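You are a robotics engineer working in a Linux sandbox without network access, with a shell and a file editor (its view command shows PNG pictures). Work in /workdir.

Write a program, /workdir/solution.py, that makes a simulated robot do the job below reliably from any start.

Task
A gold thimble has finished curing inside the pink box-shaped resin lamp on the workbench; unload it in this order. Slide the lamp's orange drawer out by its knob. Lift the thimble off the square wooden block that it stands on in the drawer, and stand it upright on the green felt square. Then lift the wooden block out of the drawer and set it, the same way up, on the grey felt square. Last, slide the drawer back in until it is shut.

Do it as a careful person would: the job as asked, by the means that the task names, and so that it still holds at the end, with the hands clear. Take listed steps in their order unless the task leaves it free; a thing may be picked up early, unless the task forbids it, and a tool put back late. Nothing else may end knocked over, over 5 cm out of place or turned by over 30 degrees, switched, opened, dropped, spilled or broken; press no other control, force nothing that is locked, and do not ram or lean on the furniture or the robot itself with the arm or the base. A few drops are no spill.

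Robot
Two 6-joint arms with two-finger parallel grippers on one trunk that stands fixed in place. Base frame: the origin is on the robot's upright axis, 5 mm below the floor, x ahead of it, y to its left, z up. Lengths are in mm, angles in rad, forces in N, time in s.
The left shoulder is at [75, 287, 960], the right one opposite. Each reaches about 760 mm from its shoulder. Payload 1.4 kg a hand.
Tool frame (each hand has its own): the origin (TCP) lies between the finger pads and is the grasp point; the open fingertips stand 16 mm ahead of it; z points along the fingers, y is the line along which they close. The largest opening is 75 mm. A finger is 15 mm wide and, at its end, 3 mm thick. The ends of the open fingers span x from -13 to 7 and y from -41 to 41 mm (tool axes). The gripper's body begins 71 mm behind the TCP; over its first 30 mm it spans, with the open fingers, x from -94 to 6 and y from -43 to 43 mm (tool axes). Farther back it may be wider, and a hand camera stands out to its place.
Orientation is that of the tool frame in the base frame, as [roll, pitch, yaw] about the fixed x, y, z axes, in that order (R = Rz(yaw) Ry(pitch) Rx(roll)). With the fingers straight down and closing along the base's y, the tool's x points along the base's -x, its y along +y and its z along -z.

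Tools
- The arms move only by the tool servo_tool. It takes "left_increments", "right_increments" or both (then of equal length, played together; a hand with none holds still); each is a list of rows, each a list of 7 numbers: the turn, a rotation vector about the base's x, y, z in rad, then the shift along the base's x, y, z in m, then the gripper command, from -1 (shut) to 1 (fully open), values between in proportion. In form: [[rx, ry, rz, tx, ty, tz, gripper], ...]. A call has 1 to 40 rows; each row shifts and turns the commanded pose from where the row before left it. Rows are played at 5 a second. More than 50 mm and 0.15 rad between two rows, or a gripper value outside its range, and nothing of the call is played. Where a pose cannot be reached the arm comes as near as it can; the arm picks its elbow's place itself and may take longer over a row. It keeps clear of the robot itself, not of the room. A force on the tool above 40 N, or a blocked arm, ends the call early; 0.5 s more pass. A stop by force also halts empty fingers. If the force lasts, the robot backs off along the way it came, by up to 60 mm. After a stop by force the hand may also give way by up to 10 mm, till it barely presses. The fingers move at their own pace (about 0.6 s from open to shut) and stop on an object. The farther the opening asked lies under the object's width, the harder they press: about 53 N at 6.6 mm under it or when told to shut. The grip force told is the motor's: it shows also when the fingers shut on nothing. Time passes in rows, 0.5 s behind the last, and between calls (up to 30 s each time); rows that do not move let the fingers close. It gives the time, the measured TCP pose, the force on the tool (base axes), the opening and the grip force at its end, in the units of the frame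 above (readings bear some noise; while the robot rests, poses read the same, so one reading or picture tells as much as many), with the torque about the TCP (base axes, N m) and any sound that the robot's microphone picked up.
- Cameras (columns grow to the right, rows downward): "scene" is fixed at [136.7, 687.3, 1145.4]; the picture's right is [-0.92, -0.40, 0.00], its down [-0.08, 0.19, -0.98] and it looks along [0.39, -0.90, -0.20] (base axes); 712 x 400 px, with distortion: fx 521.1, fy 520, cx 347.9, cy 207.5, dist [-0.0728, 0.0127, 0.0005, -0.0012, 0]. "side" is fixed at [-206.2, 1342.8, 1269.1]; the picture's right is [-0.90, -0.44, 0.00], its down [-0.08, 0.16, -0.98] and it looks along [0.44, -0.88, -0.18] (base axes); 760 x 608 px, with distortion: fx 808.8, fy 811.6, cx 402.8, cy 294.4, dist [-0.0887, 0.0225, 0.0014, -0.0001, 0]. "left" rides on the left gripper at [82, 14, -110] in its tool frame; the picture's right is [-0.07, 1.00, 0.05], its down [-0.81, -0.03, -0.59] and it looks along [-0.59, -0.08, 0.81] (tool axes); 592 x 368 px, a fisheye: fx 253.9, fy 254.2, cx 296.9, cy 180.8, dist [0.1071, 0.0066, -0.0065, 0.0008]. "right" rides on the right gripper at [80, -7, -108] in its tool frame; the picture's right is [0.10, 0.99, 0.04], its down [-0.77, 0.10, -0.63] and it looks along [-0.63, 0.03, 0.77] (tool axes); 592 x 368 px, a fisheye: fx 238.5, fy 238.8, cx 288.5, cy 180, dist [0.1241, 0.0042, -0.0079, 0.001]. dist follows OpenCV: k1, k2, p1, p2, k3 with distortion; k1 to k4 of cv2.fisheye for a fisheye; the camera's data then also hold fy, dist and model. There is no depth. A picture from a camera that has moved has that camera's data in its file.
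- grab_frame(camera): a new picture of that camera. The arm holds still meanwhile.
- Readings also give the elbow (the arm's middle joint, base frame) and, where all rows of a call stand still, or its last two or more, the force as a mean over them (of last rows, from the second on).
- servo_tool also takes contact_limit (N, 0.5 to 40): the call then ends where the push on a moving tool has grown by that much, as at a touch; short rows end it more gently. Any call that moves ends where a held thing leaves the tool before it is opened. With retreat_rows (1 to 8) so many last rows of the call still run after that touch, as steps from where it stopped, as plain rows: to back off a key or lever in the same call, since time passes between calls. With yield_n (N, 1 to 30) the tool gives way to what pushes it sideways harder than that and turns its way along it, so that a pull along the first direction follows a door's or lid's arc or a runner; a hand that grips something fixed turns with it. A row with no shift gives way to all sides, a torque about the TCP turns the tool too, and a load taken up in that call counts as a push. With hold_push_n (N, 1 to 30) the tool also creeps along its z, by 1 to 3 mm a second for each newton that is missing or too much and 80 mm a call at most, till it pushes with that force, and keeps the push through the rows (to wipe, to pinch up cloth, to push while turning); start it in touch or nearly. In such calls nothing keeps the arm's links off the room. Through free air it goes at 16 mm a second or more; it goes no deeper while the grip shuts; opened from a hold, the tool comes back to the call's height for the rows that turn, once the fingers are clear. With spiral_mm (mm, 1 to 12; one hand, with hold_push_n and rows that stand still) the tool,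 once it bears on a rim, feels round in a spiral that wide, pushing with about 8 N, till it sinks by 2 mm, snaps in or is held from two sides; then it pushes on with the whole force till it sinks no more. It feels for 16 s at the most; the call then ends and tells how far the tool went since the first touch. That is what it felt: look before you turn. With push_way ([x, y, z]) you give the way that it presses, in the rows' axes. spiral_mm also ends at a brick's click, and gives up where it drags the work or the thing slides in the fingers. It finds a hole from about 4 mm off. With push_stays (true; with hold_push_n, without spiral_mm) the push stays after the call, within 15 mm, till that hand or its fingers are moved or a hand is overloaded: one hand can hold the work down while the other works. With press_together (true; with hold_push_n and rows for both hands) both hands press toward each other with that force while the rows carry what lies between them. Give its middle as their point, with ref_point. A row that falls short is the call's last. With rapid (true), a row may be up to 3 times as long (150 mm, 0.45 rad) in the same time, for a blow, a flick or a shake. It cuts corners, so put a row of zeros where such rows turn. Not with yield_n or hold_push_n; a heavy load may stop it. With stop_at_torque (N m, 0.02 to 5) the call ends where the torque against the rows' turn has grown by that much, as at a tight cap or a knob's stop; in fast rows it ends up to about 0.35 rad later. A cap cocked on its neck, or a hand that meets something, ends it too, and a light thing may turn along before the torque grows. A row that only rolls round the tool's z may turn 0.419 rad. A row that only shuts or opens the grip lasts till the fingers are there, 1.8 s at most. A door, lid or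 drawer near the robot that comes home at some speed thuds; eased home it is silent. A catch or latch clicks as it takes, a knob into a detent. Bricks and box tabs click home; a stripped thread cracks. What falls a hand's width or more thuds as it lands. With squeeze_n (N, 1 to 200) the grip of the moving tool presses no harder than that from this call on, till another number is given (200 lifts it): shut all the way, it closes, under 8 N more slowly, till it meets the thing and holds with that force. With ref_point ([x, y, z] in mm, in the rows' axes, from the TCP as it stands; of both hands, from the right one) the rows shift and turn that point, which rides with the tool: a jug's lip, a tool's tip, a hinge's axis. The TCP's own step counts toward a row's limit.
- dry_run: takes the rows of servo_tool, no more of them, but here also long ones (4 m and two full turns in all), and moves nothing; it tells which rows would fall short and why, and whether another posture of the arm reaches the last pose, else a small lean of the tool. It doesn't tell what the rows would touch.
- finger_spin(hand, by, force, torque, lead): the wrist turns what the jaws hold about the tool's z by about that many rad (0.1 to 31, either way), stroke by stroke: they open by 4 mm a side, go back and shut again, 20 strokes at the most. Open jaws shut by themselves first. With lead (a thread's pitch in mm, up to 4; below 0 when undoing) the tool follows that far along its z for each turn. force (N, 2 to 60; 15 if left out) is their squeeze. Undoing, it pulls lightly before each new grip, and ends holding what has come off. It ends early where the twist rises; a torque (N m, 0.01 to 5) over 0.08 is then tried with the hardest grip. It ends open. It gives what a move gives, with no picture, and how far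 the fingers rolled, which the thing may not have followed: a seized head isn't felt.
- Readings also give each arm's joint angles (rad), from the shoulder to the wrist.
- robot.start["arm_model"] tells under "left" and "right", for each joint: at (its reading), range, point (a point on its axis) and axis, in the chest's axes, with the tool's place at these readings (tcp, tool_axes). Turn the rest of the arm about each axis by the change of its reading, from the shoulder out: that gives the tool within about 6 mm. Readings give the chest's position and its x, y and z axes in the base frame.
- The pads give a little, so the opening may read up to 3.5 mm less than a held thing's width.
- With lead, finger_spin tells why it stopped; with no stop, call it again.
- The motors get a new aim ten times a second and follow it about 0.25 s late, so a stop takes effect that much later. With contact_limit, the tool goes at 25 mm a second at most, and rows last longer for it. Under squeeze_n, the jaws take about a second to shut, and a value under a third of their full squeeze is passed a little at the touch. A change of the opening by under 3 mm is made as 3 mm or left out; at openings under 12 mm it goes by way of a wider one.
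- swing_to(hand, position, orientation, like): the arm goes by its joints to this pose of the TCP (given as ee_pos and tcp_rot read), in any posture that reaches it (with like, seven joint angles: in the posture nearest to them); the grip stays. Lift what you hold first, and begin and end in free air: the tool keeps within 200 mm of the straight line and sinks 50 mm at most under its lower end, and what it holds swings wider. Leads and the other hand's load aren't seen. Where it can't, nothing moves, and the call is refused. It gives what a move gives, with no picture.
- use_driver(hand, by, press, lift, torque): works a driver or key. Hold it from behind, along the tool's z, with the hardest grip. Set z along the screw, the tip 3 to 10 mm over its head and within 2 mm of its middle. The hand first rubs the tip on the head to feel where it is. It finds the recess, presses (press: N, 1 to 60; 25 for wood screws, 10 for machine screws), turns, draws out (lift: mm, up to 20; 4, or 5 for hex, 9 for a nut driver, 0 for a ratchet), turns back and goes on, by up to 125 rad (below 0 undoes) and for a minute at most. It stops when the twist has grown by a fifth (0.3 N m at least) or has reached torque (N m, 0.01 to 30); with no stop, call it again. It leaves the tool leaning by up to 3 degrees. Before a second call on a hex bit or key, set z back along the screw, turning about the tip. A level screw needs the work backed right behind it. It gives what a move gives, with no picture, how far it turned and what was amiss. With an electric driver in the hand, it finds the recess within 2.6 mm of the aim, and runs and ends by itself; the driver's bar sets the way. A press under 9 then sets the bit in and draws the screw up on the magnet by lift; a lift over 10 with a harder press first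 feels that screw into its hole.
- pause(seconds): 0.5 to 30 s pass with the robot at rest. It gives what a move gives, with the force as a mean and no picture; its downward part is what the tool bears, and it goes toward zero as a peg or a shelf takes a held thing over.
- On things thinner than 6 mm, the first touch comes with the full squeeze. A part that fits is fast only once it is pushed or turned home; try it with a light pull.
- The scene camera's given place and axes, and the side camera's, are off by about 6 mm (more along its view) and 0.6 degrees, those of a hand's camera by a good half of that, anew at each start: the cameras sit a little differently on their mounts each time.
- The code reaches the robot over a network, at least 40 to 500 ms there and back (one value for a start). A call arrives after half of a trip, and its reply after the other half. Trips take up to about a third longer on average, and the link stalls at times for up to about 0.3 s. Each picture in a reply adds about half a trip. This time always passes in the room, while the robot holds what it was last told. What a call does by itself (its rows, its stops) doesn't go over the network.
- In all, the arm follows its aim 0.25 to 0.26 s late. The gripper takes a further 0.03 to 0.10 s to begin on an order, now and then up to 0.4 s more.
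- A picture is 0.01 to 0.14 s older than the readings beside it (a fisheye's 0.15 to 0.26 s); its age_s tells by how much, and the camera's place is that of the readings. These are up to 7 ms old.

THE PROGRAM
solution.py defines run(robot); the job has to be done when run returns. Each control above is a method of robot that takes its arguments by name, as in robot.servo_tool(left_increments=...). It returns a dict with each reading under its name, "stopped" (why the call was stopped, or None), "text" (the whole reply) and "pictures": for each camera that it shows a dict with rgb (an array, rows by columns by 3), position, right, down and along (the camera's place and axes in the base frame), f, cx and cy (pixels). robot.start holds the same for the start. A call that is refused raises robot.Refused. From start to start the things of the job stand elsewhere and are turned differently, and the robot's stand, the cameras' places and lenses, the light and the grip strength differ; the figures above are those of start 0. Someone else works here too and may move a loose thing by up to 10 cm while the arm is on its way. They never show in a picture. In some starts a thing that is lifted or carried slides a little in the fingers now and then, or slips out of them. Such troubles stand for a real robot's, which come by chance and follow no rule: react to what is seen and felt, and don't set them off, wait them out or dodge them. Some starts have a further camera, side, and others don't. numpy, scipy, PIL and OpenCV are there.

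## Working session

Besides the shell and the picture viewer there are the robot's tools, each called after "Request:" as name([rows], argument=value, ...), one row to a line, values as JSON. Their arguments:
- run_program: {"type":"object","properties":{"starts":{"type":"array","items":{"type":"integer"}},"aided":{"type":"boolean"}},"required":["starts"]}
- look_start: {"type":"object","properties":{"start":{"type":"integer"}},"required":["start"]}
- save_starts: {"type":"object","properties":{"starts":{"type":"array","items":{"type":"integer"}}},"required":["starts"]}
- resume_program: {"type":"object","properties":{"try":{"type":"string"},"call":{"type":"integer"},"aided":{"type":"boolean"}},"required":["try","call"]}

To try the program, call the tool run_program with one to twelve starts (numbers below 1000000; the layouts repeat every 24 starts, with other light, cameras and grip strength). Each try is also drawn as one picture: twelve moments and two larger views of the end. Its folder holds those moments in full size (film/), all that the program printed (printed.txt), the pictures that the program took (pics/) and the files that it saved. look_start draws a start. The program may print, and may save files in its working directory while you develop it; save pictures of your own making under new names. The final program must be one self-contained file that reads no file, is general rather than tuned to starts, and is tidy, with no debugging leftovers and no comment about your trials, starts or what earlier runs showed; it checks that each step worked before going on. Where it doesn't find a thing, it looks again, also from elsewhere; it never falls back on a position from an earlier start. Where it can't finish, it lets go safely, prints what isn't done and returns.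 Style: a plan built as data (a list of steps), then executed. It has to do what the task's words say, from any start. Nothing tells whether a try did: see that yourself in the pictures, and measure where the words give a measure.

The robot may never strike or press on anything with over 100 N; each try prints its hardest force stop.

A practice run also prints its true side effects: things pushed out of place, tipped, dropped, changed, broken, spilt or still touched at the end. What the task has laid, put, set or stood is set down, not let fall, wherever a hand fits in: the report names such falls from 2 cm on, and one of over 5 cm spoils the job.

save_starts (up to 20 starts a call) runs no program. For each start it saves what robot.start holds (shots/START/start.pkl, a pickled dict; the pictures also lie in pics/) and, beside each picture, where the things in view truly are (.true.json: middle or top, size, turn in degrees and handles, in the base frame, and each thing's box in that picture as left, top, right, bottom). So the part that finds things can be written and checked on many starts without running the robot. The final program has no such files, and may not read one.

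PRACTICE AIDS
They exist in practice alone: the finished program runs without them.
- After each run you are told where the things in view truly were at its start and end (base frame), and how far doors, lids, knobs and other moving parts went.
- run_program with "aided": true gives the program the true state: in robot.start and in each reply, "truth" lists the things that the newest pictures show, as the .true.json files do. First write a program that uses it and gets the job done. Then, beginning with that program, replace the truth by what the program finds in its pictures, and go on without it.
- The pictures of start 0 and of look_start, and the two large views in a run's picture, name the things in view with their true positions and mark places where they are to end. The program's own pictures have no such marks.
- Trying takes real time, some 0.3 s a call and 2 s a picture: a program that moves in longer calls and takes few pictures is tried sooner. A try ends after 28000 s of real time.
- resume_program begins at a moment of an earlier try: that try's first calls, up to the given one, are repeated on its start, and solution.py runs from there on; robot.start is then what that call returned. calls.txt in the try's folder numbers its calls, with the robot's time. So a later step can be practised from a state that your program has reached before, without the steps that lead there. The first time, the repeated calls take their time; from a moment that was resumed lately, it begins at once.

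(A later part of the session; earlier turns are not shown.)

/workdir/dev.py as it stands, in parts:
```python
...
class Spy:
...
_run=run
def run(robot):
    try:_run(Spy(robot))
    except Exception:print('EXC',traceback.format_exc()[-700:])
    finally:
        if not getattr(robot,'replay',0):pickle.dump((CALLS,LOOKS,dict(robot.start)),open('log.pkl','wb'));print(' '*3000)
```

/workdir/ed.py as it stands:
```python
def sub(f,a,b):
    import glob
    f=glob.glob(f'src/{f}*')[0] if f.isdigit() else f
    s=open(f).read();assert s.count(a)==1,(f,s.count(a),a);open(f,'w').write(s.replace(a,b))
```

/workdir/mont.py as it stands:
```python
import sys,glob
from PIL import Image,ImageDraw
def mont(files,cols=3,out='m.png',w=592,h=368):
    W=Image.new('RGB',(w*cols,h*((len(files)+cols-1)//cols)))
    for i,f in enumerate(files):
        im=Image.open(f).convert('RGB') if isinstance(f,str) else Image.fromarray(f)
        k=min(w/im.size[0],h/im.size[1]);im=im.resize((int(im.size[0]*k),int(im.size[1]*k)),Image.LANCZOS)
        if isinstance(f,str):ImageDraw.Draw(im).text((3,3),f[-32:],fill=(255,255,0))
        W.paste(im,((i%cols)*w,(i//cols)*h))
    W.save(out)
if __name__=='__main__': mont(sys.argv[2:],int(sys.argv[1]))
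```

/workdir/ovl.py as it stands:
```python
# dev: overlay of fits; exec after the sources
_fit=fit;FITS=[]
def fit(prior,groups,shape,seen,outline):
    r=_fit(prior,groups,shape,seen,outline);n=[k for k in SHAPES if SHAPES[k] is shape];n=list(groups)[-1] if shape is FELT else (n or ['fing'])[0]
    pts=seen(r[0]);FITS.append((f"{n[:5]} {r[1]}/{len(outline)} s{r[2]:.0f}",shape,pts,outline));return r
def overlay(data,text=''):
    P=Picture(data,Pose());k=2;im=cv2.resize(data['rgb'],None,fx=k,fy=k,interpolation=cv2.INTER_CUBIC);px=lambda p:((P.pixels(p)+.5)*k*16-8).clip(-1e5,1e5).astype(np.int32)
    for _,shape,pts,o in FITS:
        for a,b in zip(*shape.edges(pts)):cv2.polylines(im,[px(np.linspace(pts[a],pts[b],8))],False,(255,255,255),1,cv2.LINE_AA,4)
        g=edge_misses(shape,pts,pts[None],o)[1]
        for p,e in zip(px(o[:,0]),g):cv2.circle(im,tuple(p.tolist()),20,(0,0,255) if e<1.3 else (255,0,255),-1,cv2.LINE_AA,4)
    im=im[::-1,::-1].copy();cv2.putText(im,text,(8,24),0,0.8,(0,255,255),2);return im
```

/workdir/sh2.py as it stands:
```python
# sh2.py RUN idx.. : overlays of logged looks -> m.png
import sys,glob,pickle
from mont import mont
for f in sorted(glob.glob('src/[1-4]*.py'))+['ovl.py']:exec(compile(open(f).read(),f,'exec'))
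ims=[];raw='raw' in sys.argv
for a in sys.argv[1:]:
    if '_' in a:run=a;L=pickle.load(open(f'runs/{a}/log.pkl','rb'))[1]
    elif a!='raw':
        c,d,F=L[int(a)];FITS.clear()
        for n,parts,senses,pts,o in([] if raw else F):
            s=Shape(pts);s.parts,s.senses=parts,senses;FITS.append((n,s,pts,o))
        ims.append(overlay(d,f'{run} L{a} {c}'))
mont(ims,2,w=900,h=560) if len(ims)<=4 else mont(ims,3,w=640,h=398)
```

Request:
run_program(starts=[18,1,2,11], aided=true)

```text
start 18: the program ran to its end; ended at 28 s after 18 calls; force stops 0; side effects: uv lamp is still touched; uv lamp tray is still touched; picture: runs/007_start18/film.png
truly, at the start (base frame, mm): resin lamp tray middle [704.0, 10.0, 880.0], slid to 0.0 (shut 0.0, open 105.0); thimble middle [710.0, 9.0, 910.0], turned -92.0 degrees; felt patch middle [479.0, -119.0, 864.0], turned 141.0 degrees; printing block middle [710.0, 9.0, 886.0], turned -92.0 degrees; felt patch middle [524.0, 218.0, 864.0], turned 160.0 degrees; resin pendant middle [417.0, 40.0, 865.0], turned -45.0 degrees; felt flower middle [432.0, 236.0, 864.0], turned -90.0 degrees; resin pendant middle [420.0, -26.0, 865.0], turned -151.0 degrees; wooden tag middle [456.0, 383.0, 864.0], turned -150.0 degrees; tape cassette middle [517.0, -286.0, 869.0], turned -54.0 degrees; chipboard tag middle [451.0, -378.0, 863.0], turned -113.0 degrees; glue gun dock power switch middle [646.0, 202.0, 886.0], turned to -10.0 degrees (shut -10.0, open 10.0); glue gun trigger middle [697.0, 230.0, 961.0], slid to -0.0 (shut 0.0, open 9.0); glue gun dock middle [692.0, 230.0, 881.0], turned -92.0 degrees; label printer text key middle [663.0, -174.0, 913.0], slid to -0.0 (shut 0.0, open 3.0); glue gun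 middle [722.0, 229.0, 950.0], turned -92.0 degrees
truly, at the end (base frame, mm): resin lamp tray middle [709.0, 13.0, 880.0], slid to -0.0 (shut 0.0, open 105.0); thimble middle [714.0, 12.0, 910.0], turned -92.0 degrees; felt patch middle [479.0, -119.0, 864.0], turned 141.0 degrees; printing block middle [715.0, 12.0, 886.0], turned -92.0 degrees; felt patch middle [524.0, 218.0, 864.0], turned 160.0 degrees; resin lamp start key middle [703.0, -37.0, 953.0], slid to -0.0 (shut 0.0, open 3.0); resin lamp middle [745.0, 11.0, 906.0], turned -92.0 degrees; glue gun dock power switch middle [646.0, 202.0, 886.0], turned to -10.0 degrees (shut -10.0, open 10.0); glue gun trigger middle [697.0, 230.0, 961.0], slid to -0.0 (shut 0.0, open 9.0); glue gun middle [722.0, 229.0, 950.0], turned -92.0 degrees; label printer text key middle [663.0, -174.0, 913.0], slid to -0.0 (shut 0.0, open 3.0); glue gun dock middle [692.0, 230.0, 881.0], turned -92.0 degrees; resin pendant middle [420.0, -26.0, 865.0], turned -151.0 degrees; resin pendant middle [417.0, 40.0, 865.0], turned -45.0 degrees; resin lamp cord middle [897.0, 14.0, 882.0]; label printer middle [699.0, -210.0, 887.0], turned -92.0 degrees
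truly, parts that move: resin lamp tray slides from 0 (shut) to 105 (open) mm: 0 at the start, 0 to 0 on the way, -0 at the end; glue gun dock power switch turns from -10 (shut) to 10 (open) degrees: -10 at the start, -10 to -10 on the way, -10 at the end; glue gun trigger slides from 0 (shut) to 9 (open) mm: -0 at the start, -0 to -0 on the way, -0 at the end; label printer text key slides from 0 (shut) to 3 (open) mm: -0 at the start, -0 to -0 on the way, -0 at the end; label printer print key slides from 0 (shut) to 3 (open) mm: -0 at the start, -0 to -0 on the way, -0 at the end; resin lamp start key slides from 0 (shut) to 3 (open) mm: -0 at the start, -0 to -0 on the way, -0 at the end
9.6  -1.3]
       true slide 0.0 lamp [634.  12. 896.] -2.3 imble [710.0, 9.0] z37 t0 block [710.0, 9.0] z13 t0
slide the drawer out
  go l t9 [ 612.   94. 1016.] pitch 60 yaw -29 err [1.1 0.7 1.9] [-0.2 -0.2 -0.1] F [-9.6  4.  -1.9] w 0.0
  L2 l | drawe 112/137 s1, lamp 39/42 s0 | jump drawe 5.3 lamp 5.3 | slide -0.2 lamp [633.8  10.3  -1.6]
       true slide 0.0 lamp [634.  12. 896.] -2.3 imble [710.0, 9.0] z37 t0 block [710.0, 9.0] z13 t0
  go l t11 [673.  55. 983.] pitch 60 yaw -29 err [1.5 1.9 1.7] [ 0.3 -0.2 -0. ] F [-12.7   5.2  -2.7] w 0.0
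  L3 l | drawe 163/215 s0, lamp 59/71 s1 | jump drawe 0.9 lamp 1.0 | slide 0.0 lamp [633.5  11.1  -1.6]
       true slide 0.0 lamp [634.  12. 896.] -2.3 imble [710.0, 9.0] z37 t0 block [710.0, 9.0] z13 t0
  go l t13 [681.  51. 968.] pitch 61 yaw -29 err [ 0.3 -0.8  1.4] [ 0.1 -0.2 -0. ] F [-1.6  0.3  0.9] w 0.0
  press l [-0. -0. -2.] moved [ 0.1 -0.4 -1.8] [-0.1  0.2  0.2] F [-3.8  2.3  1.9]
  L4 l | drawe 206/249 s1, lamp 73/81 s1 | jump drawe 0.5 lamp 0.5 | slide -0.0 lamp [632.2  12.2  -1.5]
       true slide 0.0 lamp [634.  12. 896.] -2.3 imble [710.0, 9.0] z37 t0 block [710.0, 9.0] z13 t0
  press l [ -0.  -0. -18.] moved [ -0.7  -1.3 -11.4] [0.4 1.2 0.3] F [-3.6  1.6 16.6]
  go r t21 [573.  11. 955.] pitch 52 yaw 38 err [0.4 0.1 1. ] [-0.1 -0.6  0.2] F [-9.7 -5.8 -1.4] w 42.0
  L5 r | fing 67/177 s2, drawe 156/167 s1, lamp 29/31 s0 | jump drawe 6.7 lamp 6.7 | slide -0.0 lamp [633.   13.6  -1.4]
       true slide 0.0 lamp [634.  12. 896.] -2.3 imble [710.0, 9.0] z37 t0 block [710.0, 9.0] z13 t0
  go r t22 [611.  12. 921.] pitch 53 yaw 38 err [-0.2 -0.6  3. ] [0.2 0.2 0.1] F [-7.8 -3.  -0.3] w 42.0
  L6 r | fing 87/232 s1, drawe 175/194 s2 | jump drawe 3.8 | slide -0.0 lamp [632.9  13.3  -1.5]
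       true slide 0.0 lamp [634.  12. 896.] -2.3 imble [710.0, 9.0] z37 t0 block [710.0, 9.0] z13 t0
  go r t25 [635.   9. 899.] pitch 53 yaw 37 err [-11.8   6.3   7. ] [0.6 1.6 1.5] F [-14.1  -4.7   3.5] w 42.0
  grip r (0,) 0.0 0.5 moved [ 0.1 -3.5 -7.5]
EXC Traceback (most recent call last):
  File "solution.py", line 936, in run
    try:_run(Spy(robot))
        ~~~~^^^^^^^^^^^^
  File "solution.py", line 878, in run
    step(job, *arguments)
    ~~~~^^^^^^^^^^^^^^^^^
  File "solution.py", line 821, in slide_drawer
    self.close_on(arm, "knob")
    ~~~~~~~~~~~~~^^^^^^^^^^^^^
  File "solution.py", line 811, in close_on
    raise Failed(f"the fingers missed the {name}")
<run_path>.Failed: the fingers missed the knob

start 1: the program ran to its end; ended at 87 s after 56 calls; force stops 0; side effects: print block was dragged, not carried; picture: runs/007_start1/film.png
truly, at the start (base frame, mm): resin lamp tray middle [666.0, 16.0, 878.0], slid to 0.0 (shut 0.0, open 105.0); felt patch middle [455.0, -229.0, 862.0], turned -167.0 degrees; printing block middle [672.0, 16.0, 884.0], turned -85.0 degrees; felt patch middle [424.0, 137.0, 862.0], turned 164.0 degrees; resin pendant middle [388.0, -54.0, 863.0], turned -68.0 degrees; leather patch middle [343.0, 570.0, 861.0], turned -85.0 degrees; resin pendant middle [402.0, 18.0, 863.0], turned -103.0 degrees; embosser crank middle [479.0, 572.0, 918.0], turned to 0.0 degrees (shut 0.0, open 1080.0); leather patch middle [335.0, 660.0, 861.0], turned -85.0 degrees; wooden tag middle [426.0, 284.0, 862.0], turned -141.0 degrees; tape cassette middle [490.0, -343.0, 867.0], turned -54.0 degrees; felt flower middle [370.0, 205.0, 862.0], turned -88.0 degrees; embosser roller middle [573.0, 580.0, 933.0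], turned to 0.0 degrees (shut 0.0, open 360.0); chipboard tag middle [422.0, -433.0, 861.0], turned -96.0 degrees; label printer text key middle [648.0, -171.0, 911.0], slid to -0.0 (shut 0.0, open 3.0); embosser bed middle [566.0, 655.0, 895.0], slid to 0.0 (shut 0.0, open 200.0)
truly, at the end (base frame, mm): resin lamp tray middle [568.0, 6.0, 878.0], slid to 103.7 (shut 0.0, open 105.0); thimble middle [457.0, -228.0, 876.0], turned -103.0 degrees; felt patch middle [455.0, -229.0, 862.0], turned -167.0 degrees; printing block middle [576.0, 3.0, 884.0], turned -83.0 degrees; felt patch middle [424.0, 137.0, 862.0], turned 164.0 degrees; resin lamp start key middle [672.0, -32.0, 951.0], slid to -0.0 (shut 0.0, open 3.0); resin lamp middle [706.0, 23.0, 904.0], turned -83.0 degrees; resin pendant middle [402.0, 18.0, 863.0], turned -103.0 degrees; resin pendant middle [388.0, -54.0, 863.0], turned -68.0 degrees; label printer text key middle [648.0, -171.0, 911.0], slid to -0.0 (shut 0.0, open 3.0); glue gun dock power switch middle [585.0, 200.0, 884.0], turned to -10.0 degrees (shut -10.0, open 10.0); tape cassette middle [490.0, -343.0, 867.0], turned -54.0 degrees; glue gun trigger middle [633.0, 234.0, 959.0], slid to -0.0 (shut 0.0, open 9.0); glue gun dock middle [628.0, 233.0, 879.0], turned -85.0 degrees; label printer middle [689.0, -203.0, 885.0], turned -85.0 degrees; glue gun middle [658.0, 236.0, 948.0], turned -85.0 degrees
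truly, parts that move: resin lamp tray slides from 0 (shut) to 105 (open) mm: 0 at the start, 0 to 103.8 on the way, 103.7 at the end; embosser crank turns from 0 (shut) to 1080 (open) degrees: 0 at the start, 0 to 0 on the way, 0 at the end; embosser roller turns from 0 (shut) to 360 (open) degrees: 0 at the start, 0 to 0 on the way, 0 at the end; label printer text key slides from 0 (shut) to 3 (open) mm: -0 at the start, -0 to -0 on the way, -0 at the end; embosser bed slides from 0 (shut) to 200 (open) mm: 0 at the start, 0 to 0 on the way, 0 at the end; glue gun dock power switch turns from -10 (shut) to 10 (open) degrees: -10 at the start, -10 to -10 on the way, -10 at the end; glue gun trigger slides from 0 (shut) to 9 (open) mm: -0 at the start, -0 to -0 on the way, -0 at the end; label printer print key slides from 0 (shut) to 3 (open) mm: -0 at the start, -0 to -0 on the way, -0 at the end
 s0 | jump drawe 2.4 green 1.7 lamp 2.9 | slide 102.8 lamp [607.6  13.8   7.1]
       true slide 103.7 lamp [600.9   9.5 894. ] 6.9 imble [457.0, -228.0] z6 t1 block [576.0, 3.0] z13 t0
       est thimble right [ 464.9 -223.9    5.2] tilt 1 true ([457.0, -228.0], 6.0, 1)
  grip r (np.float64(31.4),) 31.4 0.1 moved [ 0.3 -0.3  0.1]
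  go r t78 [ 447. -227.  921.] pitch 39 yaw 6 err [-0.4 -1.9  1.2] [-0.   0.3 -0.1] F [-0.7  0.1 -4.9] w 31.4
  L18 r | fing 140/267 s0, drawe 91/91 s0, green 175/192 s1, grey  25/37 s0, thimb 24/72 s6 | jump drawe 1.4 green 1.4 grey  1.2 | slide 102.8 lamp [607.7  13.8   7.1]
       true slide 103.7 lamp [600.9   9.5 894. ] 6.9 imble [457.0, -228.0] z6 t0 block [576.0, 3.0] z13 t0
  go r t81 [ 374. -243. 1049.] pitch 29 yaw 31 err [-0.4  0.5 -0.3] [0.3 0.7 0.4] F [-5.5  1.5 -4.5] w 74.8
  L19 r | fing 136/237 s1, drawe 73/79 s0, green 109/109 s1, grey  54/54 s0, thimb 5/35 s4, block 13/19 s0 | jump block 2.5 drawe 2.1 green 1.7 grey  2.3 | slide 102.8 lamp [607.7  13.7   7.1]
       true slide 103.7 lamp [600.9   9.5 894. ] 6.9 imble [457.0, -228.0] z6 t0 block [576.0, 3.0] z13 t0
lift the block out of the drawer
  go l t85 [530.   0. 970.] pitch 41 yaw 11 err [ 2.1 -1.1  2.6] [-0.1 -0.  -0. ] F [-9.8  8.4 -3.2] w 75.0
  L20 l | fing 149/234 s1, drawe 203/248 s1, lamp 40/41 s4, block 32/49 s5 | jump block 3.9 drawe 3.5 lamp 3.4 | slide 102.4 lamp [608.7  11.9   6.9]
       true slide 103.7 lamp [600.9   9.5 894. ] 6.9 imble [457.0, -228.0] z6 t0 block [576.0, 3.0] z13 t0
  go l t87 [562.   3. 933.] pitch 41 yaw 10 err [ 0.8  0.7 -0.5] [ 0.2 -0.3  0.1] F [-9.5  7.2 -1.7] w 75.0
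  L21 l | fing 145/226 s0, drawe 315/371 s1, lamp 32/38 s0, block 6/13 s0 | jump drawe 2.0 lamp 2.5 | slide 102.5 lamp [609.5  11.    6.9]
       true slide 103.7 lamp [600.9   9.5 894. ] 6.9 imble [457.0, -228.0] z6 t0 block [576.0, 3.0] z13 t0
EXC Traceback (most recent call last):
  File "solution.py", line 936, in run
    try:_run(Spy(robot))
        ~~~~^^^^^^^^^^^^
  File "solution.py", line 878, in run
    step(job, *arguments)
    ~~~~^^^^^^^^^^^^^^^^^
  File "solution.py", line 839, in pick
    self.approach(arm, name, grasp, [(40, 75), (10, 36)])
    ~~~~~~~~~~~~~^^^^^^^^^^^^^^^^^^^^^^^^^^^^^^^^^^^^^^^^
  File "solution.py", line 786, in approach
    self.see(arm, sight or name)
    ~~~~~~~~^^^^^^^^^^^^^^^^^^^^
  File "solution.py", line 758, in see
    raise Failed(f"the {name} is not to be seen")
<run_path>.Failed: the block is not to be seen

start 2: the program ran to its end; ended at 26 s after 18 calls; force stops 0; side effects: uv lamp is still touched; uv lamp tray is still touched; picture: runs/007_start2/film.png
truly, at the start (base frame, mm): resin lamp tray middle [669.0, -110.0, 876.0], slid to 0.0 (shut 0.0, open 105.0); thimble middle [674.0, -111.0, 904.0], turned -95.0 degrees; felt patch middle [383.0, -257.0, 859.0], turned 39.0 degrees; printing block middle [674.0, -111.0, 882.0], turned -95.0 degrees; felt patch middle [520.0, 7.0, 859.0], turned 144.0 degrees; resin pendant middle [395.0, -140.0, 860.0], turned -41.0 degrees; felt flower middle [421.0, 135.0, 859.0], turned -96.0 degrees; resin pendant middle [392.0, -57.0, 860.0], turned -66.0 degrees; wooden tag middle [462.0, 216.0, 859.0], turned -62.0 degrees; tape cassette middle [460.0, -375.0, 865.0], turned -143.0 degrees; chipboard tag middle [353.0, -472.0, 858.0],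 turned -93.0 degrees; glue gun dock power switch middle [621.0, 85.0, 881.0], turned to -10.0 degrees (shut -10.0, open 10.0); label printer text key middle [619.0, -292.0, 908.0], slid to -0.0 (shut 0.0, open 3.0); resin lamp start key middle [660.0, -160.0, 948.0], slid to -0.0 (shut 0.0, open 3.0); label printer print key middle [613.0, -361.0, 908.0], slid to -0.0 (shut 0.0, open 3.0); glue gun trigger middle [673.0, 110.0, 956.0], slid to -0.0 (shut 0.0, open 9.0)
truly, at the end (base frame, mm): resin lamp tray middle [686.0, -103.0, 876.0], slid to -0.0 (shut 0.0, open 105.0); thimble middle [692.0, -103.0, 904.0], turned -93.0 degrees; felt patch middle [383.0, -257.0, 859.0], turned 39.0 degrees; printing block middle [692.0, -103.0, 882.0], turned -93.0 degrees; felt patch middle [520.0, 7.0, 859.0], turned 144.0 degrees; resin lamp start key middle [679.0, -152.0, 948.0], slid to -0.0 (shut 0.0, open 3.0); resin lamp middle [722.0, -104.0, 902.0], turned -93.0 degrees; glue gun dock power switch middle [621.0, 85.0, 881.0], turned to -10.0 degrees (shut -10.0, open 10.0); glue gun trigger middle [673.0, 110.0, 956.0], slid to -0.0 (shut 0.0, open 9.0); glue gun middle [698.0, 108.0, 946.0], turned -95.0 degrees; label printer text key middle [619.0, -292.0, 908.0], slid to -0.0 (shut 0.0, open 3.0); glue gun dock middle [668.0, 111.0, 877.0], turned -95.0 degrees; resin pendant middle [395.0, -140.0, 860.0], turned -41.0 degrees; resin pendant middle [392.0, -57.0, 860.0], turned -66.0 degrees; label printer middle [653.0, -330.0, 883.0], turned -95.0 degrees; resin lamp cord middle [870.0, -110.0, 878.0]
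truly, parts that move: resin lamp tray slides from 0 (shut) to 105 (open) mm: 0 at the start, 0 to 0 on the way, -0 at the end; glue gun dock power switch turns from -10 (shut) to 10 (open) degrees: -10 at the start, -10 to -10 on the way, -10 at the end; label printer text key slides from 0 (shut) to 3 (open) mm: -0 at the start, -0 to -0 on the way, -0 at the end; resin lamp start key slides from 0 (shut) to 3 (open) mm: -0 at the start, -0 to -0 on the way, -0 at the end; label printer print key slides from 0 (shut) to 3 (open) mm: -0 at the start, -0 to -0 on the way, -0 at the end; glue gun trigger slides from 0 (shut) to 9 (open) mm: -0 at the start, -0 to -0 on the way, -0 at the end; embosser crank turns from 0 (shut) to 1080 (open) degrees: 0 at the start, 0 to 0 on the way, 0 at the end
111.0] z13 t0
slide the drawer out
  go l t10 [ 583.  -26. 1038.] pitch 68 yaw -34 err [ 2.4 -1.5  4. ] [-0.3 -0.6 -0.2] F [-6.9  5.2 -3.8] w 0.0
  L2 l | drawe 130/165 s3, lamp 41/41 s0 | jump drawe 14.3 lamp 14.5 | slide -0.6 lamp [ 590.2 -104.3   -4.5]
       true slide 0.0 lamp [ 599. -104.  892.] -5.1 imble [674.0, -111.0] z37 t0 block [674.0, -111.0] z13 t0
  go l t11 [ 632.  -74. 1008.] pitch 69 yaw -33 err [-1.3 -0.3 -1.2] [ 0.  -0.   0.1] F [-11.1   8.3  -2.1] w 0.0
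  L3 l | drawe 208/224 s6, lamp 74/77 s2 | jump drawe 7.2 lamp 7.2 | slide -0.5 lamp [ 592.3 -101.8   -3.6]
       true slide 0.0 lamp [ 599. -104.  892.] -5.1 imble [674.0, -111.0] z37 t0 block [674.0, -111.0] z13 t0
  go l t13 [645. -74. 991.] pitch 69 yaw -32 err [2.9 1.2 1.8] [0.  0.  0.2] F [-7.4  5.1 -1.1] w 0.0
  press l [-0. -0. -2.] moved [ 0.  -0.9 -1.4] [-0.2 -0.2  0. ] F [-0.6 -0.2  2.2]
  L4 l | drawe 252/290 s12, lamp 79/86 s3 | jump drawe 6.1 lamp 6.2 | slide -0.3 lamp [593.5 -99.6  -2.9]
       true slide 0.0 lamp [ 599. -104.  892.] -5.1 imble [674.0, -111.0] z37 t0 block [674.0, -111.0] z13 t0
  press l [ -0.  -0. -18.] moved [ -3.5   3.1 -15.1] [1.2 2.7 0. ] F [-1.7  0.5 18.3]
  go r t20 [531. -94. 943.] pitch 51 yaw 37 err [-1.5 -0.4 -5.9] [-0.3  0.7  0.1] F [-2.5 -1.9  1.2] w 42.0
  L5 r | fing 84/193 s1, drawe 137/149 s6, grey  73/76 s4, lamp 28/31 s0 | jump drawe 14.3 grey  15.0 lamp 14.3 | slide -0.3 lamp [598.6 -94.   -2.7]
       true slide 0.0 lamp [ 599. -104.  892.] -5.1 imble [674.0, -111.0] z37 t0 block [674.0, -111.0] z13 t0
  go r t22 [ 580. -102.  907.] pitch 51 yaw 35 err [2.6 1.3 6.6] [ 0.6 -0.6  0.1] F [-3.9 -1.8  1.4] w 42.0
  L6 r | fing 73/252 s1, drawe 206/224 s5 | jump drawe 3.8 | slide -0.4 lamp [598.6 -94.5  -2.9]
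       true slide 0.0 lamp [ 599. -104.  892.] -5.1 imble [674.0, -111.0] z37 t0 block [674.0, -111.0] z13 t0
  go r t24 [ 603. -106.  885.] pitch 51 yaw 35 err [-3.   6.4 25.2] [ 2.6 -1.1  1.6] F [-12.8  -2.    7.2] w 41.6
  grip r (0,) 0.0 12.7 moved [ 4.3 -4.6 -8.5]
EXC Traceback (most recent call last):
  File "solution.py", line 936, in run
    try:_run(Spy(robot))
        ~~~~^^^^^^^^^^^^
  File "solution.py", line 878, in run
    step(job, *arguments)
    ~~~~^^^^^^^^^^^^^^^^^
  File "solution.py", line 821, in slide_drawer
    self.close_on(arm, "knob")
    ~~~~~~~~~~~~~^^^^^^^^^^^^^
  File "solution.py", line 811, in close_on
    raise Failed(f"the fingers missed the {name}")
<run_path>.Failed: the fingers missed the knob

start 11: the program ran to its end; ended at 54 s after 37 calls; force stops 0; side effects: print block was dragged, not carried; thimble was dragged, not carried; picture: runs/007_start11/film.png
truly, at the start (base frame, mm): resin lamp tray middle [753.0, 48.0, 888.0], slid to 0.0 (shut 0.0, open 105.0); felt patch middle [583.0, -201.0, 872.0], turned 24.0 degrees; printing block middle [758.0, 48.0, 894.0], turned -83.0 degrees; felt patch middle [534.0, 200.0, 872.0], turned 73.0 degrees; felt flower middle [447.0, 221.0, 872.0], turned -85.0 degrees; resin pendant middle [481.0, -36.0, 873.0], turned -34.0 degrees; resin pendant middle [482.0, 41.0, 873.0], turned -125.0 degrees; wooden tag middle [428.0, 348.0, 872.0], turned -107.0 degrees
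truly, at the end (base frame, mm): resin lamp tray middle [653.0, 36.0, 888.0], slid to 99.9 (shut 0.0, open 105.0); thimble middle [659.0, 36.0, 917.0], turned -83.0 degrees; felt patch middle [583.0, -201.0, 872.0], turned 24.0 degrees; printing block middle [659.0, 36.0, 894.0], turned -83.0 degrees; felt patch middle [534.0, 200.0, 872.0], turned 73.0 degrees; resin lamp start key middle [754.0, -2.0, 961.0], slid to -0.0 (shut 0.0, open 3.0); resin lamp middle [788.0, 52.0, 914.0], turned -83.0 degrees; resin pendant middle [482.0, 41.0, 873.0], turned -125.0 degrees; resin pendant middle [481.0, -36.0, 873.0], turned -34.0 degrees; label printer text key middle [741.0, -140.0, 921.0], slid to -0.0 (shut 0.0, open 3.0); felt flower middle [447.0, 221.0, 872.0], turned -85.0 degrees; glue gun dock power switch middle [665.0, 229.0, 894.0], turned to -10.0 degrees (shut -10.0, open 10.0); wooden tag middle [428.0, 348.0, 872.0], turned -107.0 degrees; glue gun trigger middle [712.0, 264.0, 969.0], slid to -0.0 (shut 0.0, open 9.0); glue gun middle [737.0, 267.0, 958.0], turned -83.0 degrees; glue gun dock middle [707.0, 264.0, 889.0], turned -83.0 degrees
truly, parts that move: resin lamp tray slides from 0 (shut) to 105 (open) mm: 0 at the start, 0 to 99.9 on the way, 99.9 at the end; glue gun dock power switch turns from -10 (shut) to 10 (open) degrees: -10 at the start, -10 to -10 on the way, -10 at the end; glue gun trigger slides from 0 (shut) to 9 (open) mm: -0 at the start, -0 to -0 on the way, -0 at the end; embosser crank turns from 0 (shut) to 1080 (open) degrees: 0 at the start, 0 to 0 on the way, 0 at the end; label printer print key slides from 0 (shut) to 3 (open) mm: -0 at the start, -0 to -0 on the way, -0 at the end; resin lamp start key slides from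 0 (shut) to 3 (open) mm: -0 at the start, -0 to -0 on the way, -0 at the end; label printer text key slides from 0 (shut) to 3 (open) mm: -0 at the start, -0 to -0 on the way, -0 at the end
  4.5 -0.5] w 21.3
  L10 r | drawe 138/178 s0, grey  46/48 s0, lamp 7/20 s0 | jump drawe 0.7 grey  0.5 | slide 101.4 lamp [681.   30.1   5.6]
       true slide 99.9 lamp [683.2  39.  904. ] 6.9 imble [659.0, 36.0] z37 t0 block [659.0, 36.0] z13 t0
  grip r (42,) 42.4 0.2 moved [ 0.3 -0.2 -0.5]
  go r t37 [560.  31. 950.] pitch 65 yaw 33 err [-5.1 -3.4 -8.8] [-1.3  1.6  0.2] F [ 3.4  2.  -0.4] w 42.4
  go r t40 [ 389. -235. 1058.] pitch 32 yaw 30 err [1.3 0.9 5.7] [0.3 0.1 0.1] F [-1.6  0.5 -2.9] w 75.1
  press l [0. 0. 0.] moved [ 7.2 -1.3 12.5] [-0.8 -2.6  0.1] F [-1.2  0.6 -0.8]
  go l t44 [ 721.   84. 1005.] pitch 67 yaw -19 err [-6.5  0.  -4.5] [0.8 1.6 0. ] F [-7.8  3.  -3.6] w 0.0
  go l t48 [ 384.  248. 1055.] pitch 28 yaw -31 err [-4.3  0.6  2.3] [-0.1  0.2 -0.1] F [-2.1 -1.1 -2.7] w 75.1
  L11 l | fing 168/237 s1, drawe 76/84 s3, grey  89/89 s2, lamp 7/15 s0, block 10/17 s0 | jump drawe 14.3 grey  13.2 | slide 101.5 lamp [680.8  30.8   5.9]
       true slide 99.9 lamp [683.2  39.  904. ] 6.9 imble [659.0, 36.0] z37 t0 block [659.0, 36.0] z13 t0
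lift the thimble off the block
  go r t53 [ 612.   21. 1015.] pitch 60 yaw 28 err [-2.1  1.2  0.2] [ 0.2 -0.2  0.3] F [-9.9 -5.7 -3.7] w 40.2
  L12 r | fing 143/185 s1, drawe 188/207 s1, grey  70/71 s1, lamp 32/34 s2, thimb 25/25 s2, block 6/25 s1 | jump drawe 3.0 grey  1.8 lamp 2.4 thimb 1.8 | slide 100.8 lamp [682.2  32.9   6.4]
       true slide 99.9 lamp [683.2  39.  904. ] 6.9 imble [659.0, 36.0] z37 t0 block [659.0, 36.0] z13 t0
  go r t54 [640.  36. 976.] pitch 60 yaw 28 err [ 1.3 -0.9  2.3] [-0.  -0.2 -0.1] F [-13.5  -7.   -3.2] w 40.2
  L13 r | fing 132/200 s2, drawe 295/298 s3, grey  63/63 s3, lamp 41/43 s0 | jump drawe 2.8 grey  2.5 lamp 3.3 | slide 100.9 lamp [682.3  31.9   6.3]
       true slide 99.9 lamp [683.2  39.  904. ] 6.9 imble [659.0, 36.0] z37 t0 block [659.0, 36.0] z13 t0
EXC Traceback (most recent call last):
  File "solution.py", line 936, in run
    try:_run(Spy(robot))
        ~~~~^^^^^^^^^^^^
  File "solution.py", line 878, in run
    step(job, *arguments)
    ~~~~^^^^^^^^^^^^^^^^^
  File "solution.py", line 839, in pick
    self.approach(arm, name, grasp, [(40, 75), (10, 36)])
    ~~~~~~~~~~~~~^^^^^^^^^^^^^^^^^^^^^^^^^^^^^^^^^^^^^^^^
  File "solution.py", line 786, in approach
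    self.see(arm, sight or name)
    ~~~~~~~~^^^^^^^^^^^^^^^^^^^^
  File "solution.py", line 758, in see
    raise Failed(f"the {name} is not to be seen")
<run_path>.Failed: the thimble is not to be seen
```

```bash
cd /workdir && python - <<'E'
from ed import sub
sub('dev.py','''    try:_run(Spy(robot))''','''    out=sys.stdout
    if not getattr(robot,'replay',0):sys.stdout=open('dev.txt','w')
    try:_run(Spy(robot))''')
sub('dev.py',''';print(' '*3000)''',''';sys.stdout.close();sys.stdout=out''')
sub('dev.py',"traceback.format_exc()[-700:]","[(f.name,f.lineno) for f in traceback.extract_tb(sys.exc_info()[2])][2:],sys.exc_info()[1]")
E
ls runs/007_start2/film | tail -4; python sh2.py 007_start1 18 19 20 21 007_start11 12 13; cp m.png m2.png; python -c "
from mont import mont;import glob
mont([sorted(glob.glob('runs/007_start%d/film/*'%s))[i] for s in(2,18) for i in(-1,-2)],2,w=800,h=560)"; grep -v "^  L" runs/007_start1/printed.txt | sed -n 8,62p | cut -c1-170
```

```text
08_22s.png
09_22s.png
10_26s.png
11_26s.png
       true slide 0.0 lamp [597.  10. 894.] 5.1 imble [672.0, 16.0] z37 t0 block [672.0, 16.0] z13 t0
  go l t12 [631.  61. 976.] pitch 50 yaw -23 err [-0.6  1.7 -2. ] [0.3 0.2 0. ] F [-7.   4.2 -0.7] w 0.0
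       true slide 0.0 lamp [597.  10. 894.] 5.1 imble [672.0, 16.0] z37 t0 block [672.0, 16.0] z13 t0
  go l t13 [641.  56. 962.] pitch 50 yaw -23 err [ 3.2 -0.7  3.1] [-0.3 -0.5  0. ] F [-9.5  4.3 -2.1] w 0.0
  press l [-0. -0. -2.] moved [-1.1  1.  -3.3] [ 0.1  0.6 -0.1] F [-6.1  2.6 -0.1]
       true slide 0.0 lamp [597.  10. 894.] 5.1 imble [672.0, 16.0] z37 t0 block [672.0, 16.0] z13 t0
  press l [ -0.  -0. -18.] moved [-0.4 -0.9 -7.2] [0.4 0.8 0.2] F [-4.8  2.7 15.7]
  go r t20 [541.   1. 957.] pitch 52 yaw 42 err [2.8 0.9 1. ] [ 0.1 -0.2 -0. ] F [-5.4 -3.9 -1.1] w 42.0
       true slide 0.0 lamp [597.  10. 894.] 5.1 imble [672.0, 16.0] z37 t0 block [672.0, 16.0] z13 t0
  go r t22 [576.  13. 919.] pitch 52 yaw 42 err [-0.8 -0.1  0.3] [0.1 0.  0.1] F [-7.7 -2.7 -0.5] w 42.0
       true slide 0.0 lamp [597.  10. 894.] 5.1 imble [672.0, 16.0] z37 t0 block [672.0, 16.0] z13 t0
  go r t24 [599.  12. 897.] pitch 52 yaw 42 err [-3.5  2.6  7.1] [0.5 0.5 0.3] F [-4.5 -1.6  3.1] w 41.9
  grip r (0,) 21.1 31.5 moved [ 1.7 -5.1 -5. ]
  go r t28 [582.   8. 899.] pitch 52 yaw 42 err [7.5 3.5 1. ] [ 1.1 -2.2 -0.4] F [11.7  6.3 -1.1] w 21.1
       true slide 5.7 lamp [601.7   9.7 894. ] 6.9 imble [671.0, 18.0] z37 t0 block [671.0, 18.0] z13 t0
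  go r t30 [550.   6. 900.] pitch 54 yaw 41 err [ 1.6 -0.3 -0.2] [-0.  -0.2 -0.2] F [10.7  6.1 -1.8] w 21.1
       true slide 44.4 lamp [601.1   9.3 894. ] 6.9 imble [632.0, 14.0] z37 t0 block [632.0, 14.0] z13 t0
  go r t33 [515.   1. 900.] pitch 54 yaw 41 err [ 0.9  0.2 -0.2] [0.  0.1 0.1] F [ 6.4  3.1 -2.1] w 21.1
       true slide 80.3 lamp [600.7   9.7 894. ] 6.9 imble [597.0, 9.0] z37 t0 block [597.0, 9.0] z13 t0
  go r t35 [494.  -1. 899.] pitch 54 yaw 41 err [-1.1 -0.5  0.1] [ 0.1 -0.   0.1] F [ 7.1  2.7 -1.9] w 21.1
       true slide 103.7 lamp [600.9   9.5 894. ] 6.9 imble [573.0, 6.0] z37 t0 block [573.0, 6.0] z13 t0
  grip r (42,) 42.1 0.0 moved [ 0.8 -1.1 -0.4]
  go r t39 [473.  -6. 929.] pitch 54 yaw 41 err [-8.3 -0.9 -6.3] [-0.9  2.3  0.8] F [ 4.6  1.4 -0.9] w 42.1
  go r t43 [ 379. -240. 1053.] pitch 29 yaw 32 err [-0.2  0.5  6.1] [ 0.4 -0.5  0.1] F [-1.9  1.1 -3.2] w 75.0
  press l [0. 0. 0.] moved [ 5.6 -2.2  7.6] [-1.1 -2.   0.1] F [-9.5  3.9 -2.9]
  go l t46 [639.  53. 997.] pitch 51 yaw -23 err [-6.1  3.6 -2.1] [ 0.9  1.6 -0.1] F [ 1.2  0.7 -1.6] w 0.0
  go l t49 [ 376.  240. 1052.] pitch 29 yaw -35 err [-3.4  0.9  3. ] [-0.  -0.1 -0.2] F [ 3.7 -1.3  3.1] w 75.0
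       true slide 103.8 lamp [601.    9.5 894. ] 6.9 imble [573.0, 6.0] z37 t0 block [573.0, 6.0] z13 t0
lift the thimble off the block
  go r t54 [535. -11. 995.] pitch 39 yaw 28 err [-0.4  0.2 -1.8] [-0.1  0.2  0.1] F [2.5 0.4 1.4] w 40.0
       true slide 103.8 lamp [601.    9.5 894. ] 6.9 imble [573.0, 6.0] z37 t0 block [573.0, 6.0] z13 t0
  go r t56 [563.   4. 955.] pitch 39 yaw 29 err [ 1.4  0.5 -0. ] [ 0.3 -0.3 -0.2] F [-5.2 -2.9 -0.4] w 40.0
       true slide 103.8 lamp [601.    9.5 894. ] 6.9 imble [573.0, 6.0] z37 t0 block [573.0, 6.0] z13 t0
  go r t58 [572.   7. 920.] pitch 38 yaw 28 err [-1.8 -1.1 -3.4] [-0.5  0.4  0.1] F [0.4 0.2 2.5] w 40.0
  grip r (0,) 17.4 15.8 moved [ 1.9  0.4 -1.6]
  go r t64 [564.   6. 948.] pitch 38 yaw 28 err [-4.7 -1.8 -1.8] [-0.9  1.5  0.3] F [5.2 3.8 0.2] w 17.4
       true slide 103.7 lamp [600.9   9.5 894. ] 6.9 imble [563.0, 2.0] z68 t2 block [576.0, 3.0] z13 t0
       est thimble right [566.9   5.8  67.3] tilt 2 true ([563.0, 2.0], 68.0, 2)
stand the thimble on the green felt
  go r t68 [ 455. -228.  947.] pitch 38 yaw 7 err [3.4 2.5 4. ] [ 0.7 -1.7 -0. ] F [-1.1  0.  -0.4] w 17.4
       true slide 103.7 lamp [600.9   9.5 894. ] 6.9 imble [460.0, -225.0] z76 t3 block [576.0, 3.0] z13 t0
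       est thimble right [ 466.2 -221.7   75.1] tilt 3 true ([460.0, -225.0], 76.0, 3)
  go r t71 [ 456. -230.  908.] pitch 37 yaw 6 err [-0.7 -1.7 -1.9] [-0.4  0.5 -0. ] F [-4.7 -1.1  1.2] w 17.4
       true slide 103.7 lamp [600.9   9.5 894. ] 6.9 imble [457.0, -231.0] z30 t1 block [576.0, 3.0] z13 t0
       est thimble right [ 464.6 -227.4   30.5] tilt 1 true ([457.0, -231.0], 30.0, 1)
  go r t74 [ 453. -230.  878.] pitch 38 yaw 6 err [1.6 3.4 2.5] [ 0.2 -0.7 -0.2] F [ 3.1 -1.   1.4] w 17.4
       true slide 103.7 lamp [600.9   9.5 894. ] 6.9 imble [457.0, -228.0] z6 t1 block [576.0, 3.0] z13 t0
       est thimble right [ 464.9 -223.9    5.2] tilt 1 true ([457.0, -228.0], 6.0, 1)
  grip r (np.float64(31.4),) 31.4 0.1 moved [ 0.3 -0.3  0.1]
  go r t78 [ 447. -227.  921.] pitch 39 yaw 6 err [-0.4 -1.9  1.2] [-0.   0.3 -0.1] F [-0.7  0.1 -4.9] w 31.4
       true slide 103.7 lamp [600.9   9.5 894. ] 6.9 imble [457.0, -228.0] z6 t0 block [576.0, 3.0] z13 t0
  go r t81 [ 374. -243. 1049.] pitch 29 yaw 31 err [-0.4  0.5 -0.3] [0.3 0.7 0.4] F [-5.5  1.5 -4.5] w 74.8
       true slide 103.7 lamp [600.9   9.5 894. ] 6.9 imble [457.0, -228.0] z6 t0 block [576.0, 3.0] z13 t0
lift the block out of the drawer
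  go l t85 [530.   0. 970.] pitch 41 yaw 11 err [ 2.1 -1.1  2.6] [-0.1 -0.  -0. ] F [-9.8  8.4 -3.2] w 75.0Traceback (most recent call last):
  File "/workdir/sh2.py", line 7, in <module>
    if '_' in a:run=a;L=pickle.load(open(f'runs/{a}/log.pkl','rb'))[1]
                                    ~~~~^^^^^^^^^^^^^^^^^^^^^^^^^^
FileNotFoundError: [Errno 2] No such file or directory: 'runs/007_start1/log.pkl'
```

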